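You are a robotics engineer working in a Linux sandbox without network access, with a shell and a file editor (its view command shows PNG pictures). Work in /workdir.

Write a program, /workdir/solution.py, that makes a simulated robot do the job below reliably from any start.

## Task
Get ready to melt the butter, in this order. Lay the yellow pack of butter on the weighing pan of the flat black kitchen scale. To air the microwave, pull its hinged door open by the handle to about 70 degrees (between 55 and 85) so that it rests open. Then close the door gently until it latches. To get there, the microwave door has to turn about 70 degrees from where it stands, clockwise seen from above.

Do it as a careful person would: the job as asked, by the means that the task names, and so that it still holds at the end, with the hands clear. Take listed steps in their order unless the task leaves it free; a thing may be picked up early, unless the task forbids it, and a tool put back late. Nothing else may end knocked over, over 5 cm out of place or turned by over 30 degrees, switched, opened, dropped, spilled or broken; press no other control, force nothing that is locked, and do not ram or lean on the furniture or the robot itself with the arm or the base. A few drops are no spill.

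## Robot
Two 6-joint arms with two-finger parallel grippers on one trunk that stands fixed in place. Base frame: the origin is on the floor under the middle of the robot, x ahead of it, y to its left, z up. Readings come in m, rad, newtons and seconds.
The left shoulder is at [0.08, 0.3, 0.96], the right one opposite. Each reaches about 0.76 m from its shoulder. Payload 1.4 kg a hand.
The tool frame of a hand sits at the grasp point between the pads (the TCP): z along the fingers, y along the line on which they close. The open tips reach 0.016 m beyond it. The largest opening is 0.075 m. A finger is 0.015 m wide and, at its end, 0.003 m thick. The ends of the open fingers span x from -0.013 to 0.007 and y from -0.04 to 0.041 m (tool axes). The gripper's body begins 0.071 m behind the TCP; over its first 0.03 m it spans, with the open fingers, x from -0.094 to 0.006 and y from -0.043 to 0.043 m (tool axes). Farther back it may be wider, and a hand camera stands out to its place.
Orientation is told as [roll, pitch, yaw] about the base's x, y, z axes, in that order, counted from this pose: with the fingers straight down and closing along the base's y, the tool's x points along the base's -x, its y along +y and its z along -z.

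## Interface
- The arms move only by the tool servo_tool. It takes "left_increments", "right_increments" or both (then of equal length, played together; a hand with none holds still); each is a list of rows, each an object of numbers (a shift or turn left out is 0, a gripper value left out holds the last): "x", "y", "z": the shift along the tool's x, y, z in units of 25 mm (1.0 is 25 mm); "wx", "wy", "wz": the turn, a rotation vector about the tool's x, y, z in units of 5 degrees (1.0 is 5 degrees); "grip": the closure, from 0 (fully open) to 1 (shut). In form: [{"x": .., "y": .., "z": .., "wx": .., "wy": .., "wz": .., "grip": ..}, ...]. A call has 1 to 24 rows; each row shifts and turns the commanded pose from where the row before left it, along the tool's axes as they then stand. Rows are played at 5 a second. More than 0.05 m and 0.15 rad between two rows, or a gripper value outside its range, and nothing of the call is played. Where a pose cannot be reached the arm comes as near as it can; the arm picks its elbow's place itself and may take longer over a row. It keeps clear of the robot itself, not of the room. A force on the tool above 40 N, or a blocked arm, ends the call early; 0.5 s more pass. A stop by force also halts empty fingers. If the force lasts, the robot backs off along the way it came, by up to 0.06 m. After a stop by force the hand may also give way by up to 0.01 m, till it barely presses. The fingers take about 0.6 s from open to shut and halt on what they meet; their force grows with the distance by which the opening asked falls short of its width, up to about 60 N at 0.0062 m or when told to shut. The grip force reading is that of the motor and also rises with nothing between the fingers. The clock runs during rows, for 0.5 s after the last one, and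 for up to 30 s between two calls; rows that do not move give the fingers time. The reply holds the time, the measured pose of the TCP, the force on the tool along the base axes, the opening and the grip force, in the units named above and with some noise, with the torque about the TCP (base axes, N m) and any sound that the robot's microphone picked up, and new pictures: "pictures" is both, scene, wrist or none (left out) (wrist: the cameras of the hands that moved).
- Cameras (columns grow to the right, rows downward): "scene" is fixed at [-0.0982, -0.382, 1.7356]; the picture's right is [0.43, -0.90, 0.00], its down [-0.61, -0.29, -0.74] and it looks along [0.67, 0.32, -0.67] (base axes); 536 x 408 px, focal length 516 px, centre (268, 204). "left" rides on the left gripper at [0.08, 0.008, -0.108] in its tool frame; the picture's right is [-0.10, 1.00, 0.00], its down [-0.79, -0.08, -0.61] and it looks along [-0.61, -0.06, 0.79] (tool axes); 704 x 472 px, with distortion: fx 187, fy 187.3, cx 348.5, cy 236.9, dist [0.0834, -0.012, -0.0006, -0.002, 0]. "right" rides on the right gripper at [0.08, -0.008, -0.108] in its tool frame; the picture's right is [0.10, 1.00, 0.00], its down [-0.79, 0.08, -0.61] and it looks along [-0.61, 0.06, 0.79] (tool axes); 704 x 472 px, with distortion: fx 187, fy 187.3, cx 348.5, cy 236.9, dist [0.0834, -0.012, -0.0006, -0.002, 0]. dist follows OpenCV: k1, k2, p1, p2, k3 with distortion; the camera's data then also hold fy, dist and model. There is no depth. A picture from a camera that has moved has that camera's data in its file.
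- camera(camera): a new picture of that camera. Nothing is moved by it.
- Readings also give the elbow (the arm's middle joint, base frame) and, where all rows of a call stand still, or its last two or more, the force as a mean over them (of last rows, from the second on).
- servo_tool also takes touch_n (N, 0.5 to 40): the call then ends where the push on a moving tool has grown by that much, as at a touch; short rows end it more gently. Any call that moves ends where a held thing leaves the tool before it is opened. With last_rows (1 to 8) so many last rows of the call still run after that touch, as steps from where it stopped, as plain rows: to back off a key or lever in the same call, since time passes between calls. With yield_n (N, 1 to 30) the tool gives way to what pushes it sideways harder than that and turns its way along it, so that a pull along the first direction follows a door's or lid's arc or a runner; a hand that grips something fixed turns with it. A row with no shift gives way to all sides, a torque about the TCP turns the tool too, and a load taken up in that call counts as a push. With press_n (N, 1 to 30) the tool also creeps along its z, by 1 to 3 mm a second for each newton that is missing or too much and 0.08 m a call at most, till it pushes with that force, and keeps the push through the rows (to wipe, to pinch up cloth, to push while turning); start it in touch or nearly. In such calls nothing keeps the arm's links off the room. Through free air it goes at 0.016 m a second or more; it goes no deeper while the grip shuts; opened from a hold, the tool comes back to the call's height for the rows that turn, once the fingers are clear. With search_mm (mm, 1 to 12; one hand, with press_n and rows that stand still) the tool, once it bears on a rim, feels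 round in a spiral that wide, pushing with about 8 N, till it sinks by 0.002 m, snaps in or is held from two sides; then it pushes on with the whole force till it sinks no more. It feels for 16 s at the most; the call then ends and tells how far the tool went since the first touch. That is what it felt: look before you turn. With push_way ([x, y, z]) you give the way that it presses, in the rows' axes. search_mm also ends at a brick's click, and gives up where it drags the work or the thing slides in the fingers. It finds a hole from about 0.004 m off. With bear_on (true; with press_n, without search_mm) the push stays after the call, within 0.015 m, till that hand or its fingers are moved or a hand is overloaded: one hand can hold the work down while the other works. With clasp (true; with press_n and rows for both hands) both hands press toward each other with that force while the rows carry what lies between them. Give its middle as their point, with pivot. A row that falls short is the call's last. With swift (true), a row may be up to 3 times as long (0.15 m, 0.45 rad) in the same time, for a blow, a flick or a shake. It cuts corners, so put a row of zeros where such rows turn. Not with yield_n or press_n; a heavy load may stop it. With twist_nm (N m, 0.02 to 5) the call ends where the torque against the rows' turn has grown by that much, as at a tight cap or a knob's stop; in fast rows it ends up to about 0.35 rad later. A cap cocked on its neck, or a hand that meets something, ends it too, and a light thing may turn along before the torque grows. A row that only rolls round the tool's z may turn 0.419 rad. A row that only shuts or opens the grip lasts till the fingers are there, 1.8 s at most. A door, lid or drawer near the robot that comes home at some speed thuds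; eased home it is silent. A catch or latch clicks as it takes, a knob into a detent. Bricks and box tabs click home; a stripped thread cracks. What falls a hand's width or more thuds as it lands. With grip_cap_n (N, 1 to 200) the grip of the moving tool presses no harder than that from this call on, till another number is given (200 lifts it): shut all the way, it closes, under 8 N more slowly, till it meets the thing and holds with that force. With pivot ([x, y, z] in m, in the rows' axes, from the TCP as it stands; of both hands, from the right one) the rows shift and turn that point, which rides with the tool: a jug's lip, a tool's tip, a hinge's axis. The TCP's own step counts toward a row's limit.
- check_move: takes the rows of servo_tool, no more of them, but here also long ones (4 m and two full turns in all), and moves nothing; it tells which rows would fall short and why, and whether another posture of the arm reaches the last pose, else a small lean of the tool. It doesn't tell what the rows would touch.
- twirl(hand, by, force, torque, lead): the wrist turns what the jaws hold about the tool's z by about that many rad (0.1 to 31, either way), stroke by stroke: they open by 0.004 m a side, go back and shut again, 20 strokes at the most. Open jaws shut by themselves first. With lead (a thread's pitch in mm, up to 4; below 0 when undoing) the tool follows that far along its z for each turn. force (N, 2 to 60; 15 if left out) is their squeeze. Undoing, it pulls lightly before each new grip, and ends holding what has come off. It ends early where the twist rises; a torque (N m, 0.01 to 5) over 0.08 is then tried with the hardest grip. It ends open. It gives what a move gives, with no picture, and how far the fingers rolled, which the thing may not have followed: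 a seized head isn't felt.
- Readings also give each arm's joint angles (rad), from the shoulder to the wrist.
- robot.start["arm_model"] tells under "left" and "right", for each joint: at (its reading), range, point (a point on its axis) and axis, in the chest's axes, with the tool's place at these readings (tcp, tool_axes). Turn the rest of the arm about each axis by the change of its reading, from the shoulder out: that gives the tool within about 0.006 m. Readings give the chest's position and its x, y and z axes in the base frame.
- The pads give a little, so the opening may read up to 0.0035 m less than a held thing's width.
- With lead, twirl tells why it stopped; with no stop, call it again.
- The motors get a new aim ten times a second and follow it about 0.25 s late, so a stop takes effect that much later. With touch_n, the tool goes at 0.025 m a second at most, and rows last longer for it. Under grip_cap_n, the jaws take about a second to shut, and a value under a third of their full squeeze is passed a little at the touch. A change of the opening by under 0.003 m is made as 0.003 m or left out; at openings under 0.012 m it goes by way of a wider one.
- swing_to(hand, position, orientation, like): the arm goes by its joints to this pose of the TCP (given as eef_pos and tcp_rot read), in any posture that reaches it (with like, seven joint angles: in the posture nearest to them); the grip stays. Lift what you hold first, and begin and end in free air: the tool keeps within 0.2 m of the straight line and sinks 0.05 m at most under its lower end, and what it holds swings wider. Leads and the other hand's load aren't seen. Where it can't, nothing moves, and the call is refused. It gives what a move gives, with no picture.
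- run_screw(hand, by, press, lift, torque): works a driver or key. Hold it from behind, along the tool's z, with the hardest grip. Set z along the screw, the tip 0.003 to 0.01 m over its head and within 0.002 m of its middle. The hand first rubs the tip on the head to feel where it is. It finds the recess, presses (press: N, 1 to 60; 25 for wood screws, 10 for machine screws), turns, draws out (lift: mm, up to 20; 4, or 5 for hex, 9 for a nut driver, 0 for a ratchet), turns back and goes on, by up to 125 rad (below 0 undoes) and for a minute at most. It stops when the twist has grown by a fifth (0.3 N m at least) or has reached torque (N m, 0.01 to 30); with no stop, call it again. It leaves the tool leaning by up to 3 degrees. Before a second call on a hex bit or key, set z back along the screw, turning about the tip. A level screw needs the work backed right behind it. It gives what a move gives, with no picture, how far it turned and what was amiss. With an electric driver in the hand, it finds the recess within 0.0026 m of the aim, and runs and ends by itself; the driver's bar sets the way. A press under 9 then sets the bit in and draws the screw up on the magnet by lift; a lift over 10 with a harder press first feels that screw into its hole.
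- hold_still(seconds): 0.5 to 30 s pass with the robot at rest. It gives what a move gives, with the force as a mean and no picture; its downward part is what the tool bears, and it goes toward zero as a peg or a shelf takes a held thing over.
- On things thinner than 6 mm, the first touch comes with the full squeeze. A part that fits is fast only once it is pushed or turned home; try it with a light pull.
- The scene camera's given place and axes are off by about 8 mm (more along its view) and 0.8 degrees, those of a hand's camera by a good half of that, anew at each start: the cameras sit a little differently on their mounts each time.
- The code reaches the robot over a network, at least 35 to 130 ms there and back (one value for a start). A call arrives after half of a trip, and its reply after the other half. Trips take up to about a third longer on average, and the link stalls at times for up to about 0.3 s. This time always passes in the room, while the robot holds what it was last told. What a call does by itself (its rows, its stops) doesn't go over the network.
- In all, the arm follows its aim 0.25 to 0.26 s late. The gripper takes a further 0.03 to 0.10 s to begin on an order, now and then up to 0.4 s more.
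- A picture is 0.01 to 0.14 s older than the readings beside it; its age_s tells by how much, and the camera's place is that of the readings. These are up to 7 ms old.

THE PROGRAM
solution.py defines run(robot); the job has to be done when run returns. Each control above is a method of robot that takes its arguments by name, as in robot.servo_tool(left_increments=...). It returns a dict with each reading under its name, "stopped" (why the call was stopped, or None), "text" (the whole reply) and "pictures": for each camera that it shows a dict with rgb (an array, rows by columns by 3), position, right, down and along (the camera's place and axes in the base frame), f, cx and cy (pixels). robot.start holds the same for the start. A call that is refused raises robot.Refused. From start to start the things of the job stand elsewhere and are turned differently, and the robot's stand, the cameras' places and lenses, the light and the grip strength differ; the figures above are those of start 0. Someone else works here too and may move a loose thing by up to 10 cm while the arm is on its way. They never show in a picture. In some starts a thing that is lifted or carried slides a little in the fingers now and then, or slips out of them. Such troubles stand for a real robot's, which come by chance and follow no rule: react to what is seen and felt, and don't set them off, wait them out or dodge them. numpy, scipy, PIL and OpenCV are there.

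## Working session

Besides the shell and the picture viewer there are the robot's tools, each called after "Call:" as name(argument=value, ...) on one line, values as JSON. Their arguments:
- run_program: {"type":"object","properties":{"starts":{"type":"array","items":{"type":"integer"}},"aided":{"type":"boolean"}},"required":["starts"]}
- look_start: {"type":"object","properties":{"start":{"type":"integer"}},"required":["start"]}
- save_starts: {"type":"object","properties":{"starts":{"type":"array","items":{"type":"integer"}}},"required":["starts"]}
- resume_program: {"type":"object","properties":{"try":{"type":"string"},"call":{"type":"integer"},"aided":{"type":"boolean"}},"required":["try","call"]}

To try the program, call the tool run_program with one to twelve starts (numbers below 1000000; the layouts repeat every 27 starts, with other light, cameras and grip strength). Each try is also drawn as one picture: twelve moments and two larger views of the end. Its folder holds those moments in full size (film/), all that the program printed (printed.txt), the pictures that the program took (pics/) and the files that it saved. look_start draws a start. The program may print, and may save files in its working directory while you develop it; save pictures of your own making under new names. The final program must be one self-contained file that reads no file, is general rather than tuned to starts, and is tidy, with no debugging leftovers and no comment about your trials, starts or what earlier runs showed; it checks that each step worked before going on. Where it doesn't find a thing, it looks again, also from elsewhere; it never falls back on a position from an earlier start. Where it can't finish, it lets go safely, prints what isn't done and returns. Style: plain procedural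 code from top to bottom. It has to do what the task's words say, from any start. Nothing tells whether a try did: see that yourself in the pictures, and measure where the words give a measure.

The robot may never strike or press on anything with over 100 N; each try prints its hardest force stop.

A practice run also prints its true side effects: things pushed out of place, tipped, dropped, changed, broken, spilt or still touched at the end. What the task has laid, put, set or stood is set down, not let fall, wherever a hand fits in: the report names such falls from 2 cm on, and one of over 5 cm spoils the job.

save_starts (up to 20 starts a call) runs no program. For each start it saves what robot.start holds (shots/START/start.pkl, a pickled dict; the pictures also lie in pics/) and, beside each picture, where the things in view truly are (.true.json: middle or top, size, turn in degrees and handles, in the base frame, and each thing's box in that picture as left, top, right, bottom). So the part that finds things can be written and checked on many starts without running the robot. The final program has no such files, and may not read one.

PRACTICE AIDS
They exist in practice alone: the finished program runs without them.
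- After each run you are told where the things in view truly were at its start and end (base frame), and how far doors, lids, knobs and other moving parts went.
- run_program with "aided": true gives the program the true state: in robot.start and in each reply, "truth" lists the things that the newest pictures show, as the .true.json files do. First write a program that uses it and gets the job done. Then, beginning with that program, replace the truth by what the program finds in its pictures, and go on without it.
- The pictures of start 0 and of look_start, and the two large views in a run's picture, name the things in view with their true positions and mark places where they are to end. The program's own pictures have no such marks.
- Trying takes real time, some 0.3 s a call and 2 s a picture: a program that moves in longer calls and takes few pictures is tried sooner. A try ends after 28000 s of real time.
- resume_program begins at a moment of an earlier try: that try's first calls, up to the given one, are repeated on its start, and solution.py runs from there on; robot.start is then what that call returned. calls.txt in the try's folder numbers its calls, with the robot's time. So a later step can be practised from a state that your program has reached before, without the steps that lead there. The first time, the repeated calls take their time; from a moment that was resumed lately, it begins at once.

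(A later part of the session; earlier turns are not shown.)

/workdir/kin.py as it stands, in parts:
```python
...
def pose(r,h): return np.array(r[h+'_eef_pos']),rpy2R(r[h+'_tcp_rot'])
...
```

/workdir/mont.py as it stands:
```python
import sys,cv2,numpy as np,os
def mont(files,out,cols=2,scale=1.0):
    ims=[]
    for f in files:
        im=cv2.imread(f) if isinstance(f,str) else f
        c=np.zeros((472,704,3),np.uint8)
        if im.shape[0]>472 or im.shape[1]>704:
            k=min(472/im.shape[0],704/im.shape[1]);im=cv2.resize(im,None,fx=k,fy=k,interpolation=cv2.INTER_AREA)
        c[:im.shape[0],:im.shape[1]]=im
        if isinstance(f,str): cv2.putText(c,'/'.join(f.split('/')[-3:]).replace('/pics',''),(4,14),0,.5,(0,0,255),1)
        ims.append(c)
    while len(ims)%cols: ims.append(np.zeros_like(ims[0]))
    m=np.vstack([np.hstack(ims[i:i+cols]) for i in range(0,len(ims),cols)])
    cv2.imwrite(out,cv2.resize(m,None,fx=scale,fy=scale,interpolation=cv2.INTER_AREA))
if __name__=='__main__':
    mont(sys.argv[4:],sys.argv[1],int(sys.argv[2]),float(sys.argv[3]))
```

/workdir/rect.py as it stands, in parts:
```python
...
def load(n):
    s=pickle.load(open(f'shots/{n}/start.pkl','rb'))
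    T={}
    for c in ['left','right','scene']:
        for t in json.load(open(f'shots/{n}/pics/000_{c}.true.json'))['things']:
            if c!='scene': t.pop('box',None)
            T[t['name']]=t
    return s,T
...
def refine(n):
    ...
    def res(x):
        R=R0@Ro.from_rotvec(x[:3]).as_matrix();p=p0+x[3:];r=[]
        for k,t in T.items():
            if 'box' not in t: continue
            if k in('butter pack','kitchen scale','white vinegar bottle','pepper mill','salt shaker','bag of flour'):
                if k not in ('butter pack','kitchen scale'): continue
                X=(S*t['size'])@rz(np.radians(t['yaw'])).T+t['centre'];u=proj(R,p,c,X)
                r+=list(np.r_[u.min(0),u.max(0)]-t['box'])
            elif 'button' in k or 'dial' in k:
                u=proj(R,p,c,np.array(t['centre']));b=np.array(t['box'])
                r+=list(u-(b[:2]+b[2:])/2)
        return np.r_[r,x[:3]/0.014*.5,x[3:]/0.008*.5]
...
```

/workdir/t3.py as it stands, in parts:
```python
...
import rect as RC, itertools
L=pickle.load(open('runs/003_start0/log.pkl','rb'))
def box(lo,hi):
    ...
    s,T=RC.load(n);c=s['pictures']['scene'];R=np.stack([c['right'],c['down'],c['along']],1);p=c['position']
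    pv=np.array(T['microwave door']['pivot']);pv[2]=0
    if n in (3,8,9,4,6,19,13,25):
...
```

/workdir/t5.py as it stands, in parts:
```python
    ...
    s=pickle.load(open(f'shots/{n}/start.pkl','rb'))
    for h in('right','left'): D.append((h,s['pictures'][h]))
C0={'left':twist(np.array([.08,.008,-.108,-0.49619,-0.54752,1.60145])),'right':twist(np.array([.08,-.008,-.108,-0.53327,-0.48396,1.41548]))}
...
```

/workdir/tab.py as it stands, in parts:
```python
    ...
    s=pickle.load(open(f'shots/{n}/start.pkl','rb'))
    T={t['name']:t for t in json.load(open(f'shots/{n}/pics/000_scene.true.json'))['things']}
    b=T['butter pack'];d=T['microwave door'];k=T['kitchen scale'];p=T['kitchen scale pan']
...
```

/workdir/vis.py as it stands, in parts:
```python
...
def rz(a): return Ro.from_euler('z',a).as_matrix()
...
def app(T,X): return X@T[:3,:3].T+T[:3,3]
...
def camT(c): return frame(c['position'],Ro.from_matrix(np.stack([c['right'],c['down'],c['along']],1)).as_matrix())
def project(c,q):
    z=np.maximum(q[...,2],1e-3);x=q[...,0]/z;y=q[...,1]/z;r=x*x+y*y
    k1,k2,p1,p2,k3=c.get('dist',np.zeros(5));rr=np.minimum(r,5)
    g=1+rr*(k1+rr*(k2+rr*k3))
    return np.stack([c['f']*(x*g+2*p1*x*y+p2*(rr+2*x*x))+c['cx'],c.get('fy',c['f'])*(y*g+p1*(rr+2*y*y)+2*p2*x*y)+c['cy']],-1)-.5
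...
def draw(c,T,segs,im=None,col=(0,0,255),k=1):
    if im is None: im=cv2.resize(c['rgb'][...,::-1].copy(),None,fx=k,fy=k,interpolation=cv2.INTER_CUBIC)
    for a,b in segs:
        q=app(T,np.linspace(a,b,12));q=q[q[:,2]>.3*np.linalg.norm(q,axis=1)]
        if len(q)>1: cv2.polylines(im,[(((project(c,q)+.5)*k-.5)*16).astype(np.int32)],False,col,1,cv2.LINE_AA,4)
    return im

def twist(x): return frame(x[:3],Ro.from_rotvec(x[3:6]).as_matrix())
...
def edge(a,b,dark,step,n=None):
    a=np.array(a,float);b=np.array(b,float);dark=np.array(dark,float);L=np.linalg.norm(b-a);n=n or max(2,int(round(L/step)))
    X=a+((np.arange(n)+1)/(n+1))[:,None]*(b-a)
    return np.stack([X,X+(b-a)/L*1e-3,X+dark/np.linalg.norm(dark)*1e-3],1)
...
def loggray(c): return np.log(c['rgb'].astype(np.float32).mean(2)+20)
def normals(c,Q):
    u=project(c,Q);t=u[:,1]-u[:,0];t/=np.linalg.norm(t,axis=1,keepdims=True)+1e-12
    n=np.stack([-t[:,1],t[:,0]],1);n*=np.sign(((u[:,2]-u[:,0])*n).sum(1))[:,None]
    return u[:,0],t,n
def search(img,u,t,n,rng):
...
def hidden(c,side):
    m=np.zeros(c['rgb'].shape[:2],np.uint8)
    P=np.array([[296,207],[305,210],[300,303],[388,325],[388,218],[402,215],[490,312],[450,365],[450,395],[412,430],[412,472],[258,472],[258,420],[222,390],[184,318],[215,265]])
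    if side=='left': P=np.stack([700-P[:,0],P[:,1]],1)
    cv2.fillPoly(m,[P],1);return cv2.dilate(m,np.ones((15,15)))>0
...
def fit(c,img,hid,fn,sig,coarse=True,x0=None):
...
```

View /workdir/tmp/a.png

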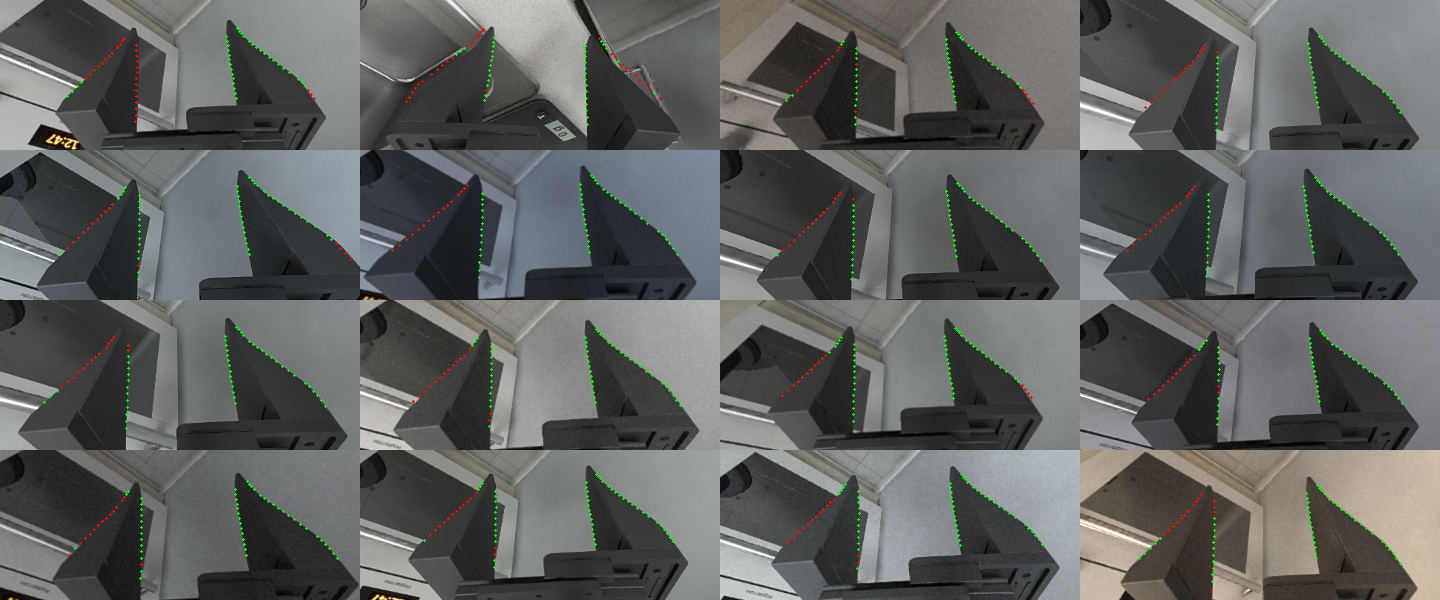

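```bash
cd /workdir && cat > plan.py <<'E'
import numpy as np,itertools,json,pickle
from scipy.spatial.transform import Rotation
inv=np.linalg.inv
def frame(p=(0,0,0),R=np.eye(3)):
    p,R=np.asarray(p,float),np.asarray(R,float)
    T=np.zeros(np.broadcast_shapes(p.shape[:-1],R.shape[:-2])+(4,4));T[...,:3,:3]=R;T[...,:3,3]=p;T[...,3,3]=1;return T
def turn(axis,deg):
    a=np.radians(np.asarray(deg,float))
    return frame(R=Rotation.from_rotvec(a.reshape(-1,1)*np.eye(3)['xyz'.index(axis)]).as_matrix().reshape(a.shape+(3,3)))
def place(T,X): return X@np.swapaxes(T[...,:3,:3],-1,-2)+T[...,None,:3,3]
DOWN=turn('y',180)
UP,FORE,WR,HAND,OFF=0.264,0.2522,0.0740,0.1665,0.044
def posture(hand,T):
    s=1 if hand=='right' else -1
    base=np.array([.06,-.3*s,.96]);up=np.array([0,0,1.])
    x,z=T[:,:3,0],T[:,:3,2]
    W=T[:,:3,3]-OFF*x-HAND*z;d=W-base
    a=np.arctan2(d[:,1],d[:,0]);er=np.stack([np.cos(a),np.sin(a),0*a],1);el=np.cross(up,er)
    def dirn(e): return np.cos(e)[:,None]*er+np.sin(e)[:,None]*up
    e3=np.arctan2(z[:,2],(z*er).sum(1));dv=np.arcsin((z*el).sum(1).clip(-1,1))
    r=(d*er).sum(1)-.02-WR*np.cos(e3);hh=d[:,2]-WR*np.sin(e3);L=np.hypot(r,hh)
    b=np.arccos(np.clip((L*L-UP*UP-FORE*FORE)/(2*UP*FORE),-1,1))
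    e1=np.arctan2(hh,r)+np.arctan2(FORE*np.sin(b),UP+FORE*np.cos(b))
    x0=dirn(e3-np.pi/2);ro=np.arctan2((x*np.cross(z,x0)).sum(1),(x*x0).sum(1))
    q4=e1-b-e3-.2402
    slack=np.min([1.536-abs(q4),1.536-abs(dv),2.059-abs(ro),2.81-b,3.1-e1,e1+.48],0)
    S=base+.02*er;E=S+UP*dirn(e1);P=W-WR*dirn(e3)
    links=np.stack([(S+E)/2,E]+[E+(P-E)*k for k in(.2,.4,.6,.8,1)]+[W,W-.055*x0],1)
    return UP+FORE-L,slack,links
LINK_R=np.array([.045,.06,.055,.05,.045,.04,.045,.04,.035])
def hand_balls(w):
    B=[[.087,0,-.117,.022],[.05,0,-.12,.012],[.015,0,-.122,.012],[-.044,0,-.12,.034]]
    for x in(-.006,-.044,-.082):
        for y in(-.031,0,.031): B.append([x,y,-.086,.016])
    for s in(-1,1):
        for z,far,th in((.013,-.004,.003),(0,-.016,.0035),(-.012,-.024,.005),(-.026,-.033,.008),(-.042,-.05,.011),(-.062,-.094,.0125)):
            for x in np.linspace(far+th,.007-th,int((.007-far)/(2.5*th))+1): B.append([x,s*(w/2+th),z,th])
    return np.array(B)
def boxdist(P,T,lo,hi):
    q=place(inv(T),P.reshape(-1,3)).reshape(P.shape);d=np.maximum(np.array(lo)-q,q-np.array(hi))
    return np.linalg.norm(np.maximum(d,0),axis=-1)+np.minimum(d.max(-1),0)
ROOM=[((-.1,-.198,0),(2,.5,.91)),((-.1,-.26,0),(2,0,.85)),((-1,-2,0),(-.073,1,2)),((-.005,.03,.9),(.486,.4,1.2)),((.374,-.004,.9),(.486,.1,1.2)),((.41,-.024,1.045),(.453,0,1.089)),((-.1,-2,1.18),(.19,-.48,1.5)),((-.1,.08,1.36),(1,.5,2))]
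DOOR=[((-.005,0,.92),(.372,.03,1.2))]
BAR=[((.34,-.045,.975),(.354,-.031,1.147)),((.342,-.04,.985),(.352,0,.997)),((.342,-.04,1.125),(.352,0,1.137))]
def clear(hand,T,w,boxes):
    reach,slack,links=posture(hand,T);B=hand_balls(w)
    P=np.concatenate([place(T,B[:,:3]),links],1);r=np.r_[B[:,3],LINK_R]
    return reach,slack,np.min([(boxdist(P,*b)-r).min(1) for b in boxes],0)
def truth(n):
    T={t['name']:t for t in json.load(open(f'shots/{n}/pics/000_scene.true.json'))['things']}
    pv=T['microwave door']['pivot'];b=T['butter pack'];k=T['kitchen scale']
    return frame([pv[0],pv[1],0])@turn('z',-135),frame(b['centre'][:2]+[.91])@turn('z',b['yaw']),frame(k['centre'][:2]+[.91])@turn('z',k['yaw'])
E
cat > t6.py <<'E'
from plan import *
import time
np.set_printoptions(precision=3,suppress=True,linewidth=200)
G=np.array(list(itertools.product([0,180],np.arange(-20,61,5),[-20,-15,-10,-5,0,5,10,15,20],[-.03,-.02,-.01,0,.01],[.024,.029])))
K=turn('z',G[:,0])@frame(np.stack([G[:,3],0*G[:,3],G[:,4]],1))@turn('x',G[:,2])@turn('y',-G[:,1])@DOWN
for n in range(27):
    M,B,S=truth(n);t=time.time()
    boxes=[(M,*b) for b in ROOM+DOOR+BAR]+[(S,(-.085,-.11,0),(.085,.11,.02))]
    T=B@K
    reach,slack,_=posture('right',T);ok=(reach>.004)&(slack>.08)
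    gap=np.full(len(T),-1.);gap[ok]=clear('right',T[ok],.075,boxes)[2]
    cost=abs(G[:,2])/10+(G[:,3]/.015)**2+(G[:,4]-.024)*50+np.maximum(.012-gap,0)*400+np.maximum(.02-reach,0)*40+((G[:,1]-35)/40)**2
    i=np.argmin(cost);b=(inv(M)@B)
    print(n,'M',b[:2,3],'%4.0f'%(np.degrees(np.arctan2(b[1,0],b[0,0]))%180),G[i],'reach %.3f slack %.2f gap %.3f cost %.1f'%(reach[i],slack[i],gap[i],cost[i]),ok.sum())
E
python3 t6.py
```

```text
0 M [ 0.341 -0.095]  172 [180.     45.    -15.      0.      0.029] reach 0.062 slack 1.13 gap 0.004 cost 5.0 517
1 M [ 0.512 -0.074]   77 [ 0.    35.     0.    -0.01   0.029] reach 0.105 slack 0.68 gap 0.012 cost 0.9 1090
2 M [ 0.403 -0.096]   92 [180.     40.      0.      0.      0.029] reach 0.028 slack 0.54 gap 0.013 cost 0.3 624
3 M [ 0.339 -0.062]  139 [180.     55.     10.     -0.01    0.029] reach 0.006 slack 0.93 gap 0.003 cost 6.1 123
4 M [ 0.423 -0.129]   77 [ 0.    40.     0.     0.     0.029] reach 0.026 slack 0.30 gap 0.013 cost 0.3 944
5 M [ 0.46  -0.148]   99 [180.     35.      0.      0.      0.029] reach 0.091 slack 0.73 gap 0.013 cost 0.3 1018
6 M [ 0.488 -0.109]   40 [180.     20.      0.      0.01    0.029] reach 0.024 slack 0.09 gap 0.012 cost 0.8 1201
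7 M [ 0.525 -0.147]   93 [ 0.    35.     0.     0.     0.029] reach 0.110 slack 0.80 gap 0.013 cost 0.3 1069
8 M [ 0.28  -0.165]  171 [ 0.    40.     0.     0.     0.029] reach 0.022 slack 0.75 gap 0.013 cost 0.3 532
9 M [ 0.349 -0.094]  139 [180.     50.      0.      0.      0.029] reach 0.086 slack 1.28 gap 0.013 cost 0.4 614
10 M [ 0.553 -0.143]  144 [180.     35.      0.      0.      0.029] reach 0.115 slack 0.99 gap 0.013 cost 0.3 1002
11 M [ 0.605 -0.161]  172 [180.     35.      0.      0.      0.029] reach 0.085 slack 0.83 gap 0.013 cost 0.3 933
12 M [ 0.37  -0.142]  141 [ 0.    40.     0.     0.     0.029] reach 0.033 slack 0.85 gap 0.013 cost 0.3 575
13 M [ 0.388 -0.06 ]   81 [ 0.    55.     0.    -0.02   0.029] reach 0.059 slack 0.66 gap 0.014 cost 2.3 599
14 M [ 0.389 -0.061]   88 [180.     55.      5.     -0.01    0.029] reach 0.007 slack 0.61 gap 0.009 cost 3.2 176
15 M [ 0.38  -0.132]  138 [180.     35.      0.      0.      0.029] reach 0.092 slack 0.94 gap 0.013 cost 0.3 918
16 M [ 0.453 -0.098]  118 [ 0.    35.     0.     0.     0.029] reach 0.020 slack 0.64 gap 0.013 cost 0.3 613
17 M [ 0.329 -0.134]    9 [ 0.    45.     0.     0.     0.029] reach 0.028 slack 0.77 gap 0.014 cost 0.3 496
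18 M [ 0.411 -0.064]  114 [180.     50.      0.     -0.01    0.029] reach 0.135 slack 1.17 gap 0.013 cost 0.8 840
19 M [ 0.435 -0.117]   63 [ 0.    55.     5.     0.     0.029] reach 0.022 slack 0.14 gap 0.012 cost 1.1 944
20 M [ 0.433 -0.107]  121 [ 0.    35.     0.     0.     0.029] reach 0.111 slack 0.95 gap 0.013 cost 0.3 1001
21 M [ 0.398 -0.108]  170 [ 0.    40.     0.     0.     0.029] reach 0.067 slack 0.92 gap 0.013 cost 0.3 746
22 M [ 0.574 -0.157]  154 [180.     35.      0.      0.      0.029] reach 0.075 slack 0.89 gap 0.013 cost 0.3 850
23 M [ 0.431 -0.101]   92 [180.     40.      0.      0.      0.029] reach 0.032 slack 0.62 gap 0.013 cost 0.3 623
24 M [ 0.499 -0.04 ]  174 [180.     45.      0.     -0.02    0.029] reach 0.049 slack 0.88 gap 0.008 cost 3.6 530
25 M [ 0.383 -0.127]   80 [180.     60.      0.      0.      0.029] reach 0.018 slack 0.55 gap 0.016 cost 0.7 412
26 M [ 0.391 -0.112]  143 [180.     35.      0.      0.      0.029] reach 0.091 slack 0.94 gap 0.013 cost 0.3 913
```

```bash
cd /workdir && cat > ba.py <<'E'
from vis import *
from kin import *
from mont import mont
import sys
np.set_printoptions(precision=1,suppress=True,linewidth=200)
M=frame([.9443,-.0061,0],rz(np.radians(-135)));S=frame([.5403,-.4187,.91],rz(np.radians(-135)))
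P0=dict(wx0=.041,wx1=.317,wz0=.97,wz1=1.153,wy=0,dx0=.39,dx1=.473,dz0=1.142,dz1=1.175,bw=.015,bh=.008,by=-.002,g0=.372,g1=.375,cy=-.198,lx0=-.06,lx1=.01,ly0=-.098,ly1=-.073,sw=.085,sl=.11,sz=.014,sx=0,sy=0,hr=.007)
SG=dict(wy=.001,sw=.0005,sl=.0005,sx=.0004,sy=.0004)
keys=list(P0)
def pan(x0,x1,z0,z1,y,nx,nz):
    return np.concatenate([edge([x0,y,z0],[x1,y,z0],[0,0,1],0,nx),edge([x0,y,z1],[x1,y,z1],[0,0,-1],0,nx),edge([x0,y,z0],[x0,y,z1],[1,0,0],0,nz),edge([x1,y,z0],[x1,y,z1],[-1,0,0],0,nz)])
def model(v):
    p=dict(zip(keys,v));g=globals();g.update({'_'+k:x for k,x in p.items()})
    A=[pan(_wx0,_wx1,_wz0,_wz1,_wy,20,14),pan(_dx0,_dx1,_dz0,_dz1,0,8,4)]+[pan(x-_bw,x+_bw,.959-_bh,.959+_bh,_by,5,3) for x in(.4095,.4535)]
    A+=[edge([_g0,0,.93],[_g0,0,1.19],[1,0,0],0,16),edge([_g1,0,.93],[_g1,0,1.19],[-1,0,0],0,16),edge([-.07,_cy,.91],[.9,_cy,.91],[0,-1,-1],0,30)]
    B=[edge([_lx0,_ly0,.018],[_lx1,_ly0,.018],[0,-1,0],0,8),edge([_lx0,_ly1,.018],[_lx1,_ly1,.018],[0,1,0],0,8),edge([_lx0,_ly0,.018],[_lx0,_ly1,.018],[-1,0,0],0,4),edge([_lx1,_ly0,.018],[_lx1,_ly1,.018],[1,0,0],0,4)]
    B+=[edge([-.07,_sl,.018],[.07,_sl,.018],[0,-1,0],0,12),edge([-.07,-_sl,_sz],[.07,-_sl,_sz],[0,1,0],0,12)]+[edge([s*_sw,-.095,.018],[s*_sw,.095,.018],[-s,0,0],0,14) for s in(-1,1)]
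    return np.concatenate([app(M,np.concatenate(A)),app(S,np.concatenate(B)+[_sx,_sy,0])])
L=pickle.load(open('runs/003_start0/log.pkl','rb'))[1:]
L=[(h,r) for h,p,R,r in L if h in r['pictures']]
v0=np.array([P0[k] for k in keys],float);sv=np.array([SG.get(k,.005) for k in keys]);v=v0.copy()
sig=np.array([.012]*3+[.05]*3);X=np.zeros((len(L),6))
def cam(i,x):
    h,r=L[i];c=r['pictures'][h];T=frame(*pose(r,h));return inv(T@twist(x)@inv(T)@camT(c))
for it in range(5):
    obs=[];E=model(v)
    for i,(h,r) in enumerate(L):
        c=r['pictures'][h];rgb=c['rgb'].astype(int)
        hid=hidden(c,h)|(cv2.dilate(((rgb[...,1]-rgb[...,2])>35).astype(np.uint8),np.ones((7,7)))>0)
        X[i],inl,ok,cov,u=fit(c,loggray(c),hid,lambda x:app(cam(i,x),E),sig,coarse=it==0,x0=X[i])
        u0,t,n=normals(c,app(cam(i,X[i]),E));off,g=search(loggray(c),u0,t,n,5 if it<2 else 2);ok&=g>.12
        obs.append((ok,u0+n*off[:,None],n))
    def res(z):
        E=model(z[:len(v)])[:,0];XX=z[len(v):].reshape(-1,6)
        return np.concatenate([((project(L[i][1]['pictures'][L[i][0]],app(cam(i,XX[i]),E))-u)*n).sum(1)[ok] for i,(ok,u,n) in enumerate(obs)]+[(z[:len(v)]-v0)/sv*.5,(XX/sig).ravel()*.5])
    o=least_squares(res,np.r_[v,X.ravel()],loss='cauchy',f_scale=.7,x_scale=.01);v=o.x[:len(v)];X=o.x[len(v):].reshape(-1,6)
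print({k:round(float(x),4) for k,x in zip(keys,v)},np.median(abs(o.fun)))
print(np.c_[X[:,:3]*1000,np.degrees(X[:,3:])])
pickle.dump([(L[i][1]['pictures'][L[i][0]],cam(i,X[i])) for i in range(len(L))],open('tmp/cams.pkl','wb'))
ims=[]
for i in(0,7,4,9):
    c=L[i][1]['pictures'][L[i][0]];k=2;im=cv2.resize(c['rgb'][...,::-1].copy(),None,fx=k,fy=k,interpolation=cv2.INTER_CUBIC)
    for a in project(c,app(cam(i,X[i]),model(v)[:,0])): cv2.circle(im,tuple(((a+.5)*k-.5).round().astype(int)),1,(0,0,255),-1)
    draw(c,cam(i,X[i])@M,[(np.array([.347,-.038,.976]),np.array([.347,-.038,1.146]))],im,(0,255,0),k)
    ims.append(im[:560,200:1040])
cv2.imwrite('tmp/a.png',np.vstack([np.hstack(ims[:2]),np.hstack(ims[2:])]))
E
python3 ba.py
```

```text
{'wx0': 0.0432, 'wx1': 0.3184, 'wz0': 0.9719, 'wz1': 1.1552, 'wy': 0.0008, 'dx0': 0.389, 'dx1': 0.4718, 'dz0': 1.1421, 'dz1': 1.1748, 'bw': 0.0154, 'bh': 0.0079, 'by': -0.0027, 'g0': 0.373, 'g1': 0.3775, 'cy': -0.1943, 'lx0': -0.0695, 'lx1': 0.0103, 'ly0': -0.0972, 'ly1': -0.0729, 'sw': 0.0839, 'sl': 0.1067, 'sz': 0.0108, 'sx': -0.0004, 'sy': -0.0012, 'hr': 0.007} 0.1740005580496662
[[ 1.7  2.  -2.6  1.5 -0.1 -3.4]
 [ 3.8  1.  -2.9  1.7 -0.1 -3.2]
 [ 3.9  0.7 -4.2  1.4 -0.1 -3.3]
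 [ 2.4 -0.8 -7.6  1.4  0.1 -3.5]
 [ 4.8  3.4 -5.9  1.4  0.2 -3.2]
 [ 2.1  2.7 -0.1  1.3  0.5 -3.2]
 [ 3.6  0.8 -2.8  1.6 -0.1 -3.2]
 [ 5.1  2.7 -2.1  1.  -0.2 -3.2]
 [-1.2 -8.5 -7.  -1.4  1.6 -1.2]
 [ 5.2 -4.2 -7.2 -0.6  1.  -0.9]]
```

View /workdir/tmp/a.png

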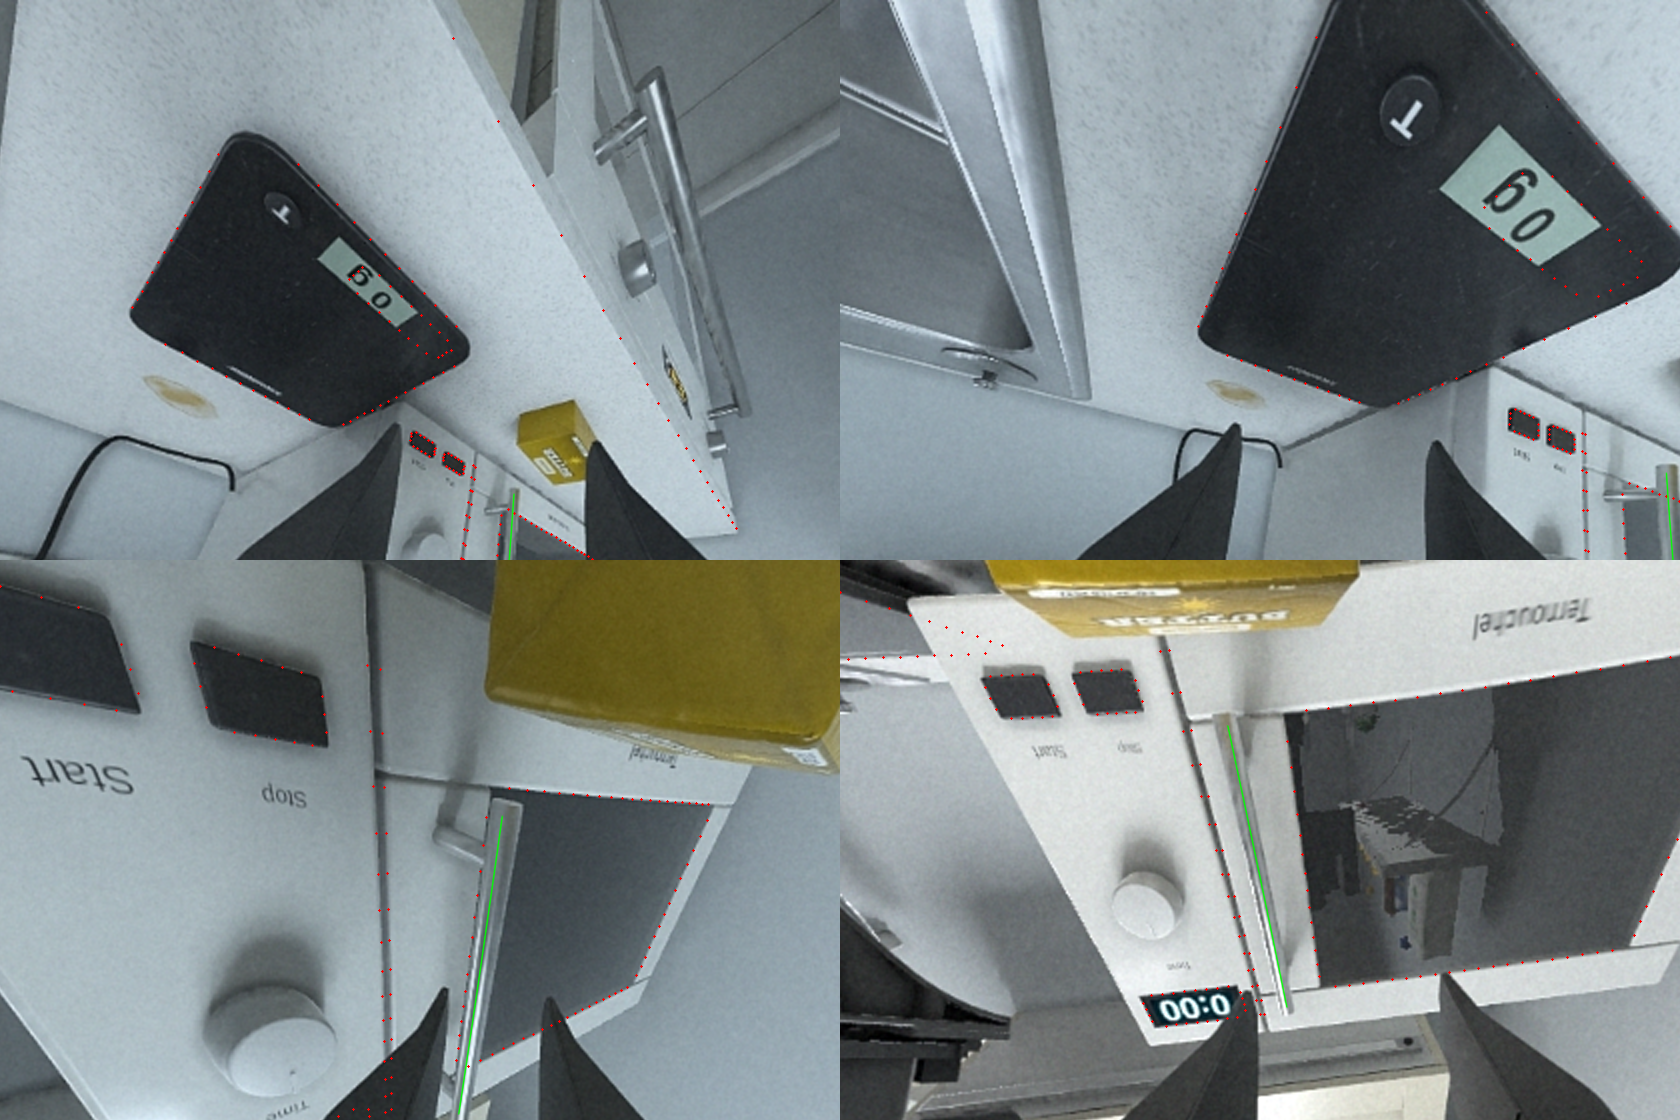

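```bash
cd /workdir && python3 - <<'E'
s=open('ba.py').read()
s=s.replace("lx0=-.06,lx1=.01,ly0=-.098,ly1=-.073","lx0=-.042,lx1=.03,ly0=-.1,ly1=-.07").replace(",edge([-.07,_cy,.91],[.9,_cy,.91],[0,-1,-1],0,30)]","]")
s=s.replace("for it in range(5)","for it in range(6)").replace("5 if it<2 else 2","7 if it<3 else 2").replace("SG=dict(wy=.001,sw=.0005,sl=.0005","SG=dict(wy=.0005,sw=.0001,sl=.0001").replace("ok&=g>.12","ok&=g>.12;ok[-52:]&=(h=='right')")
open('ba.py','w').write(s)
E
python3 ba.py; cat > t7.py <<'E'
from vis import *
L=pickle.load(open('tmp/cams.pkl','rb'))
M=frame([.9443,-.0061,0],rz(np.radians(-135)));S=frame([.5403,-.4187,.91],rz(np.radians(-135)))
def rec(i,T,X):
    c,C=L[i];u=project(c,app(C@T,X)).astype(np.float32);return cv2.remap(c['rgb'][...,::-1],u[...,0],u[...,1],cv2.INTER_CUBIC)
X,Y=np.meshgrid(np.arange(-.1,.1,.0005),np.arange(.13,-.13,-.0005))
ims=[rec(i,S,np.stack([X,Y,0*X+.018],-1)) for i in(0,7)]
for im in ims: cv2.rectangle(im,(30,40),(370,480),(0,0,255))
X,Z=np.meshgrid(np.arange(.32,.374,.0005),np.arange(1.19,.93,-.0005))
for i in(2,3,4,9):
    im=rec(i,M,np.stack([X,0*X-.038,Z],-1))[:520];cv2.line(im,(54,0),(54,70),(0,0,255));cv2.line(im,(54,445),(54,520),(0,0,255));ims.append(im)
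cv2.imwrite('tmp/a.png',np.hstack([i[:520] for i in ims]))
E
python3 t7.py
```

```text
{'wx0': 0.0437, 'wx1': 0.3181, 'wz0': 0.972, 'wz1': 1.1558, 'wy': 0.0007, 'dx0': 0.3889, 'dx1': 0.473, 'dz0': 1.1429, 'dz1': 1.1758, 'bw': 0.0155, 'bh': 0.0079, 'by': -0.0028, 'g0': 0.3729, 'g1': 0.3773, 'cy': -0.198, 'lx0': -0.031, 'lx1': 0.0291, 'ly0': -0.0965, 'ly1': -0.0722, 'sw': 0.0841, 'sl': 0.1079, 'sz': 0.0128, 'sx': 0.0, 'sy': -0.0022, 'hr': 0.007} 0.15785790623013266
[[ 2.5  2.1 -3.5  1.5 -0.1 -3.4]
 [ 4.1  0.8 -4.2  1.5 -0.1 -3.3]
 [ 3.7  1.4 -5.4  1.5  0.  -3.2]
 [ 2.7 -0.3 -8.1  1.5 -0.  -3.5]
 [ 5.1  3.8 -6.2  1.6  0.  -3.3]
 [ 2.5  2.1  1.   1.4  0.3 -3.5]
 [ 3.7  0.9 -3.7  1.6 -0.1 -3.3]
 [ 5.5  2.3 -3.1  1.  -0.2 -3.2]
 [ 6.5 -3.  -8.  -0.5  0.3 -1. ]
 [ 6.1 -3.1 -7.8 -0.3  0.7 -0.9]]
```

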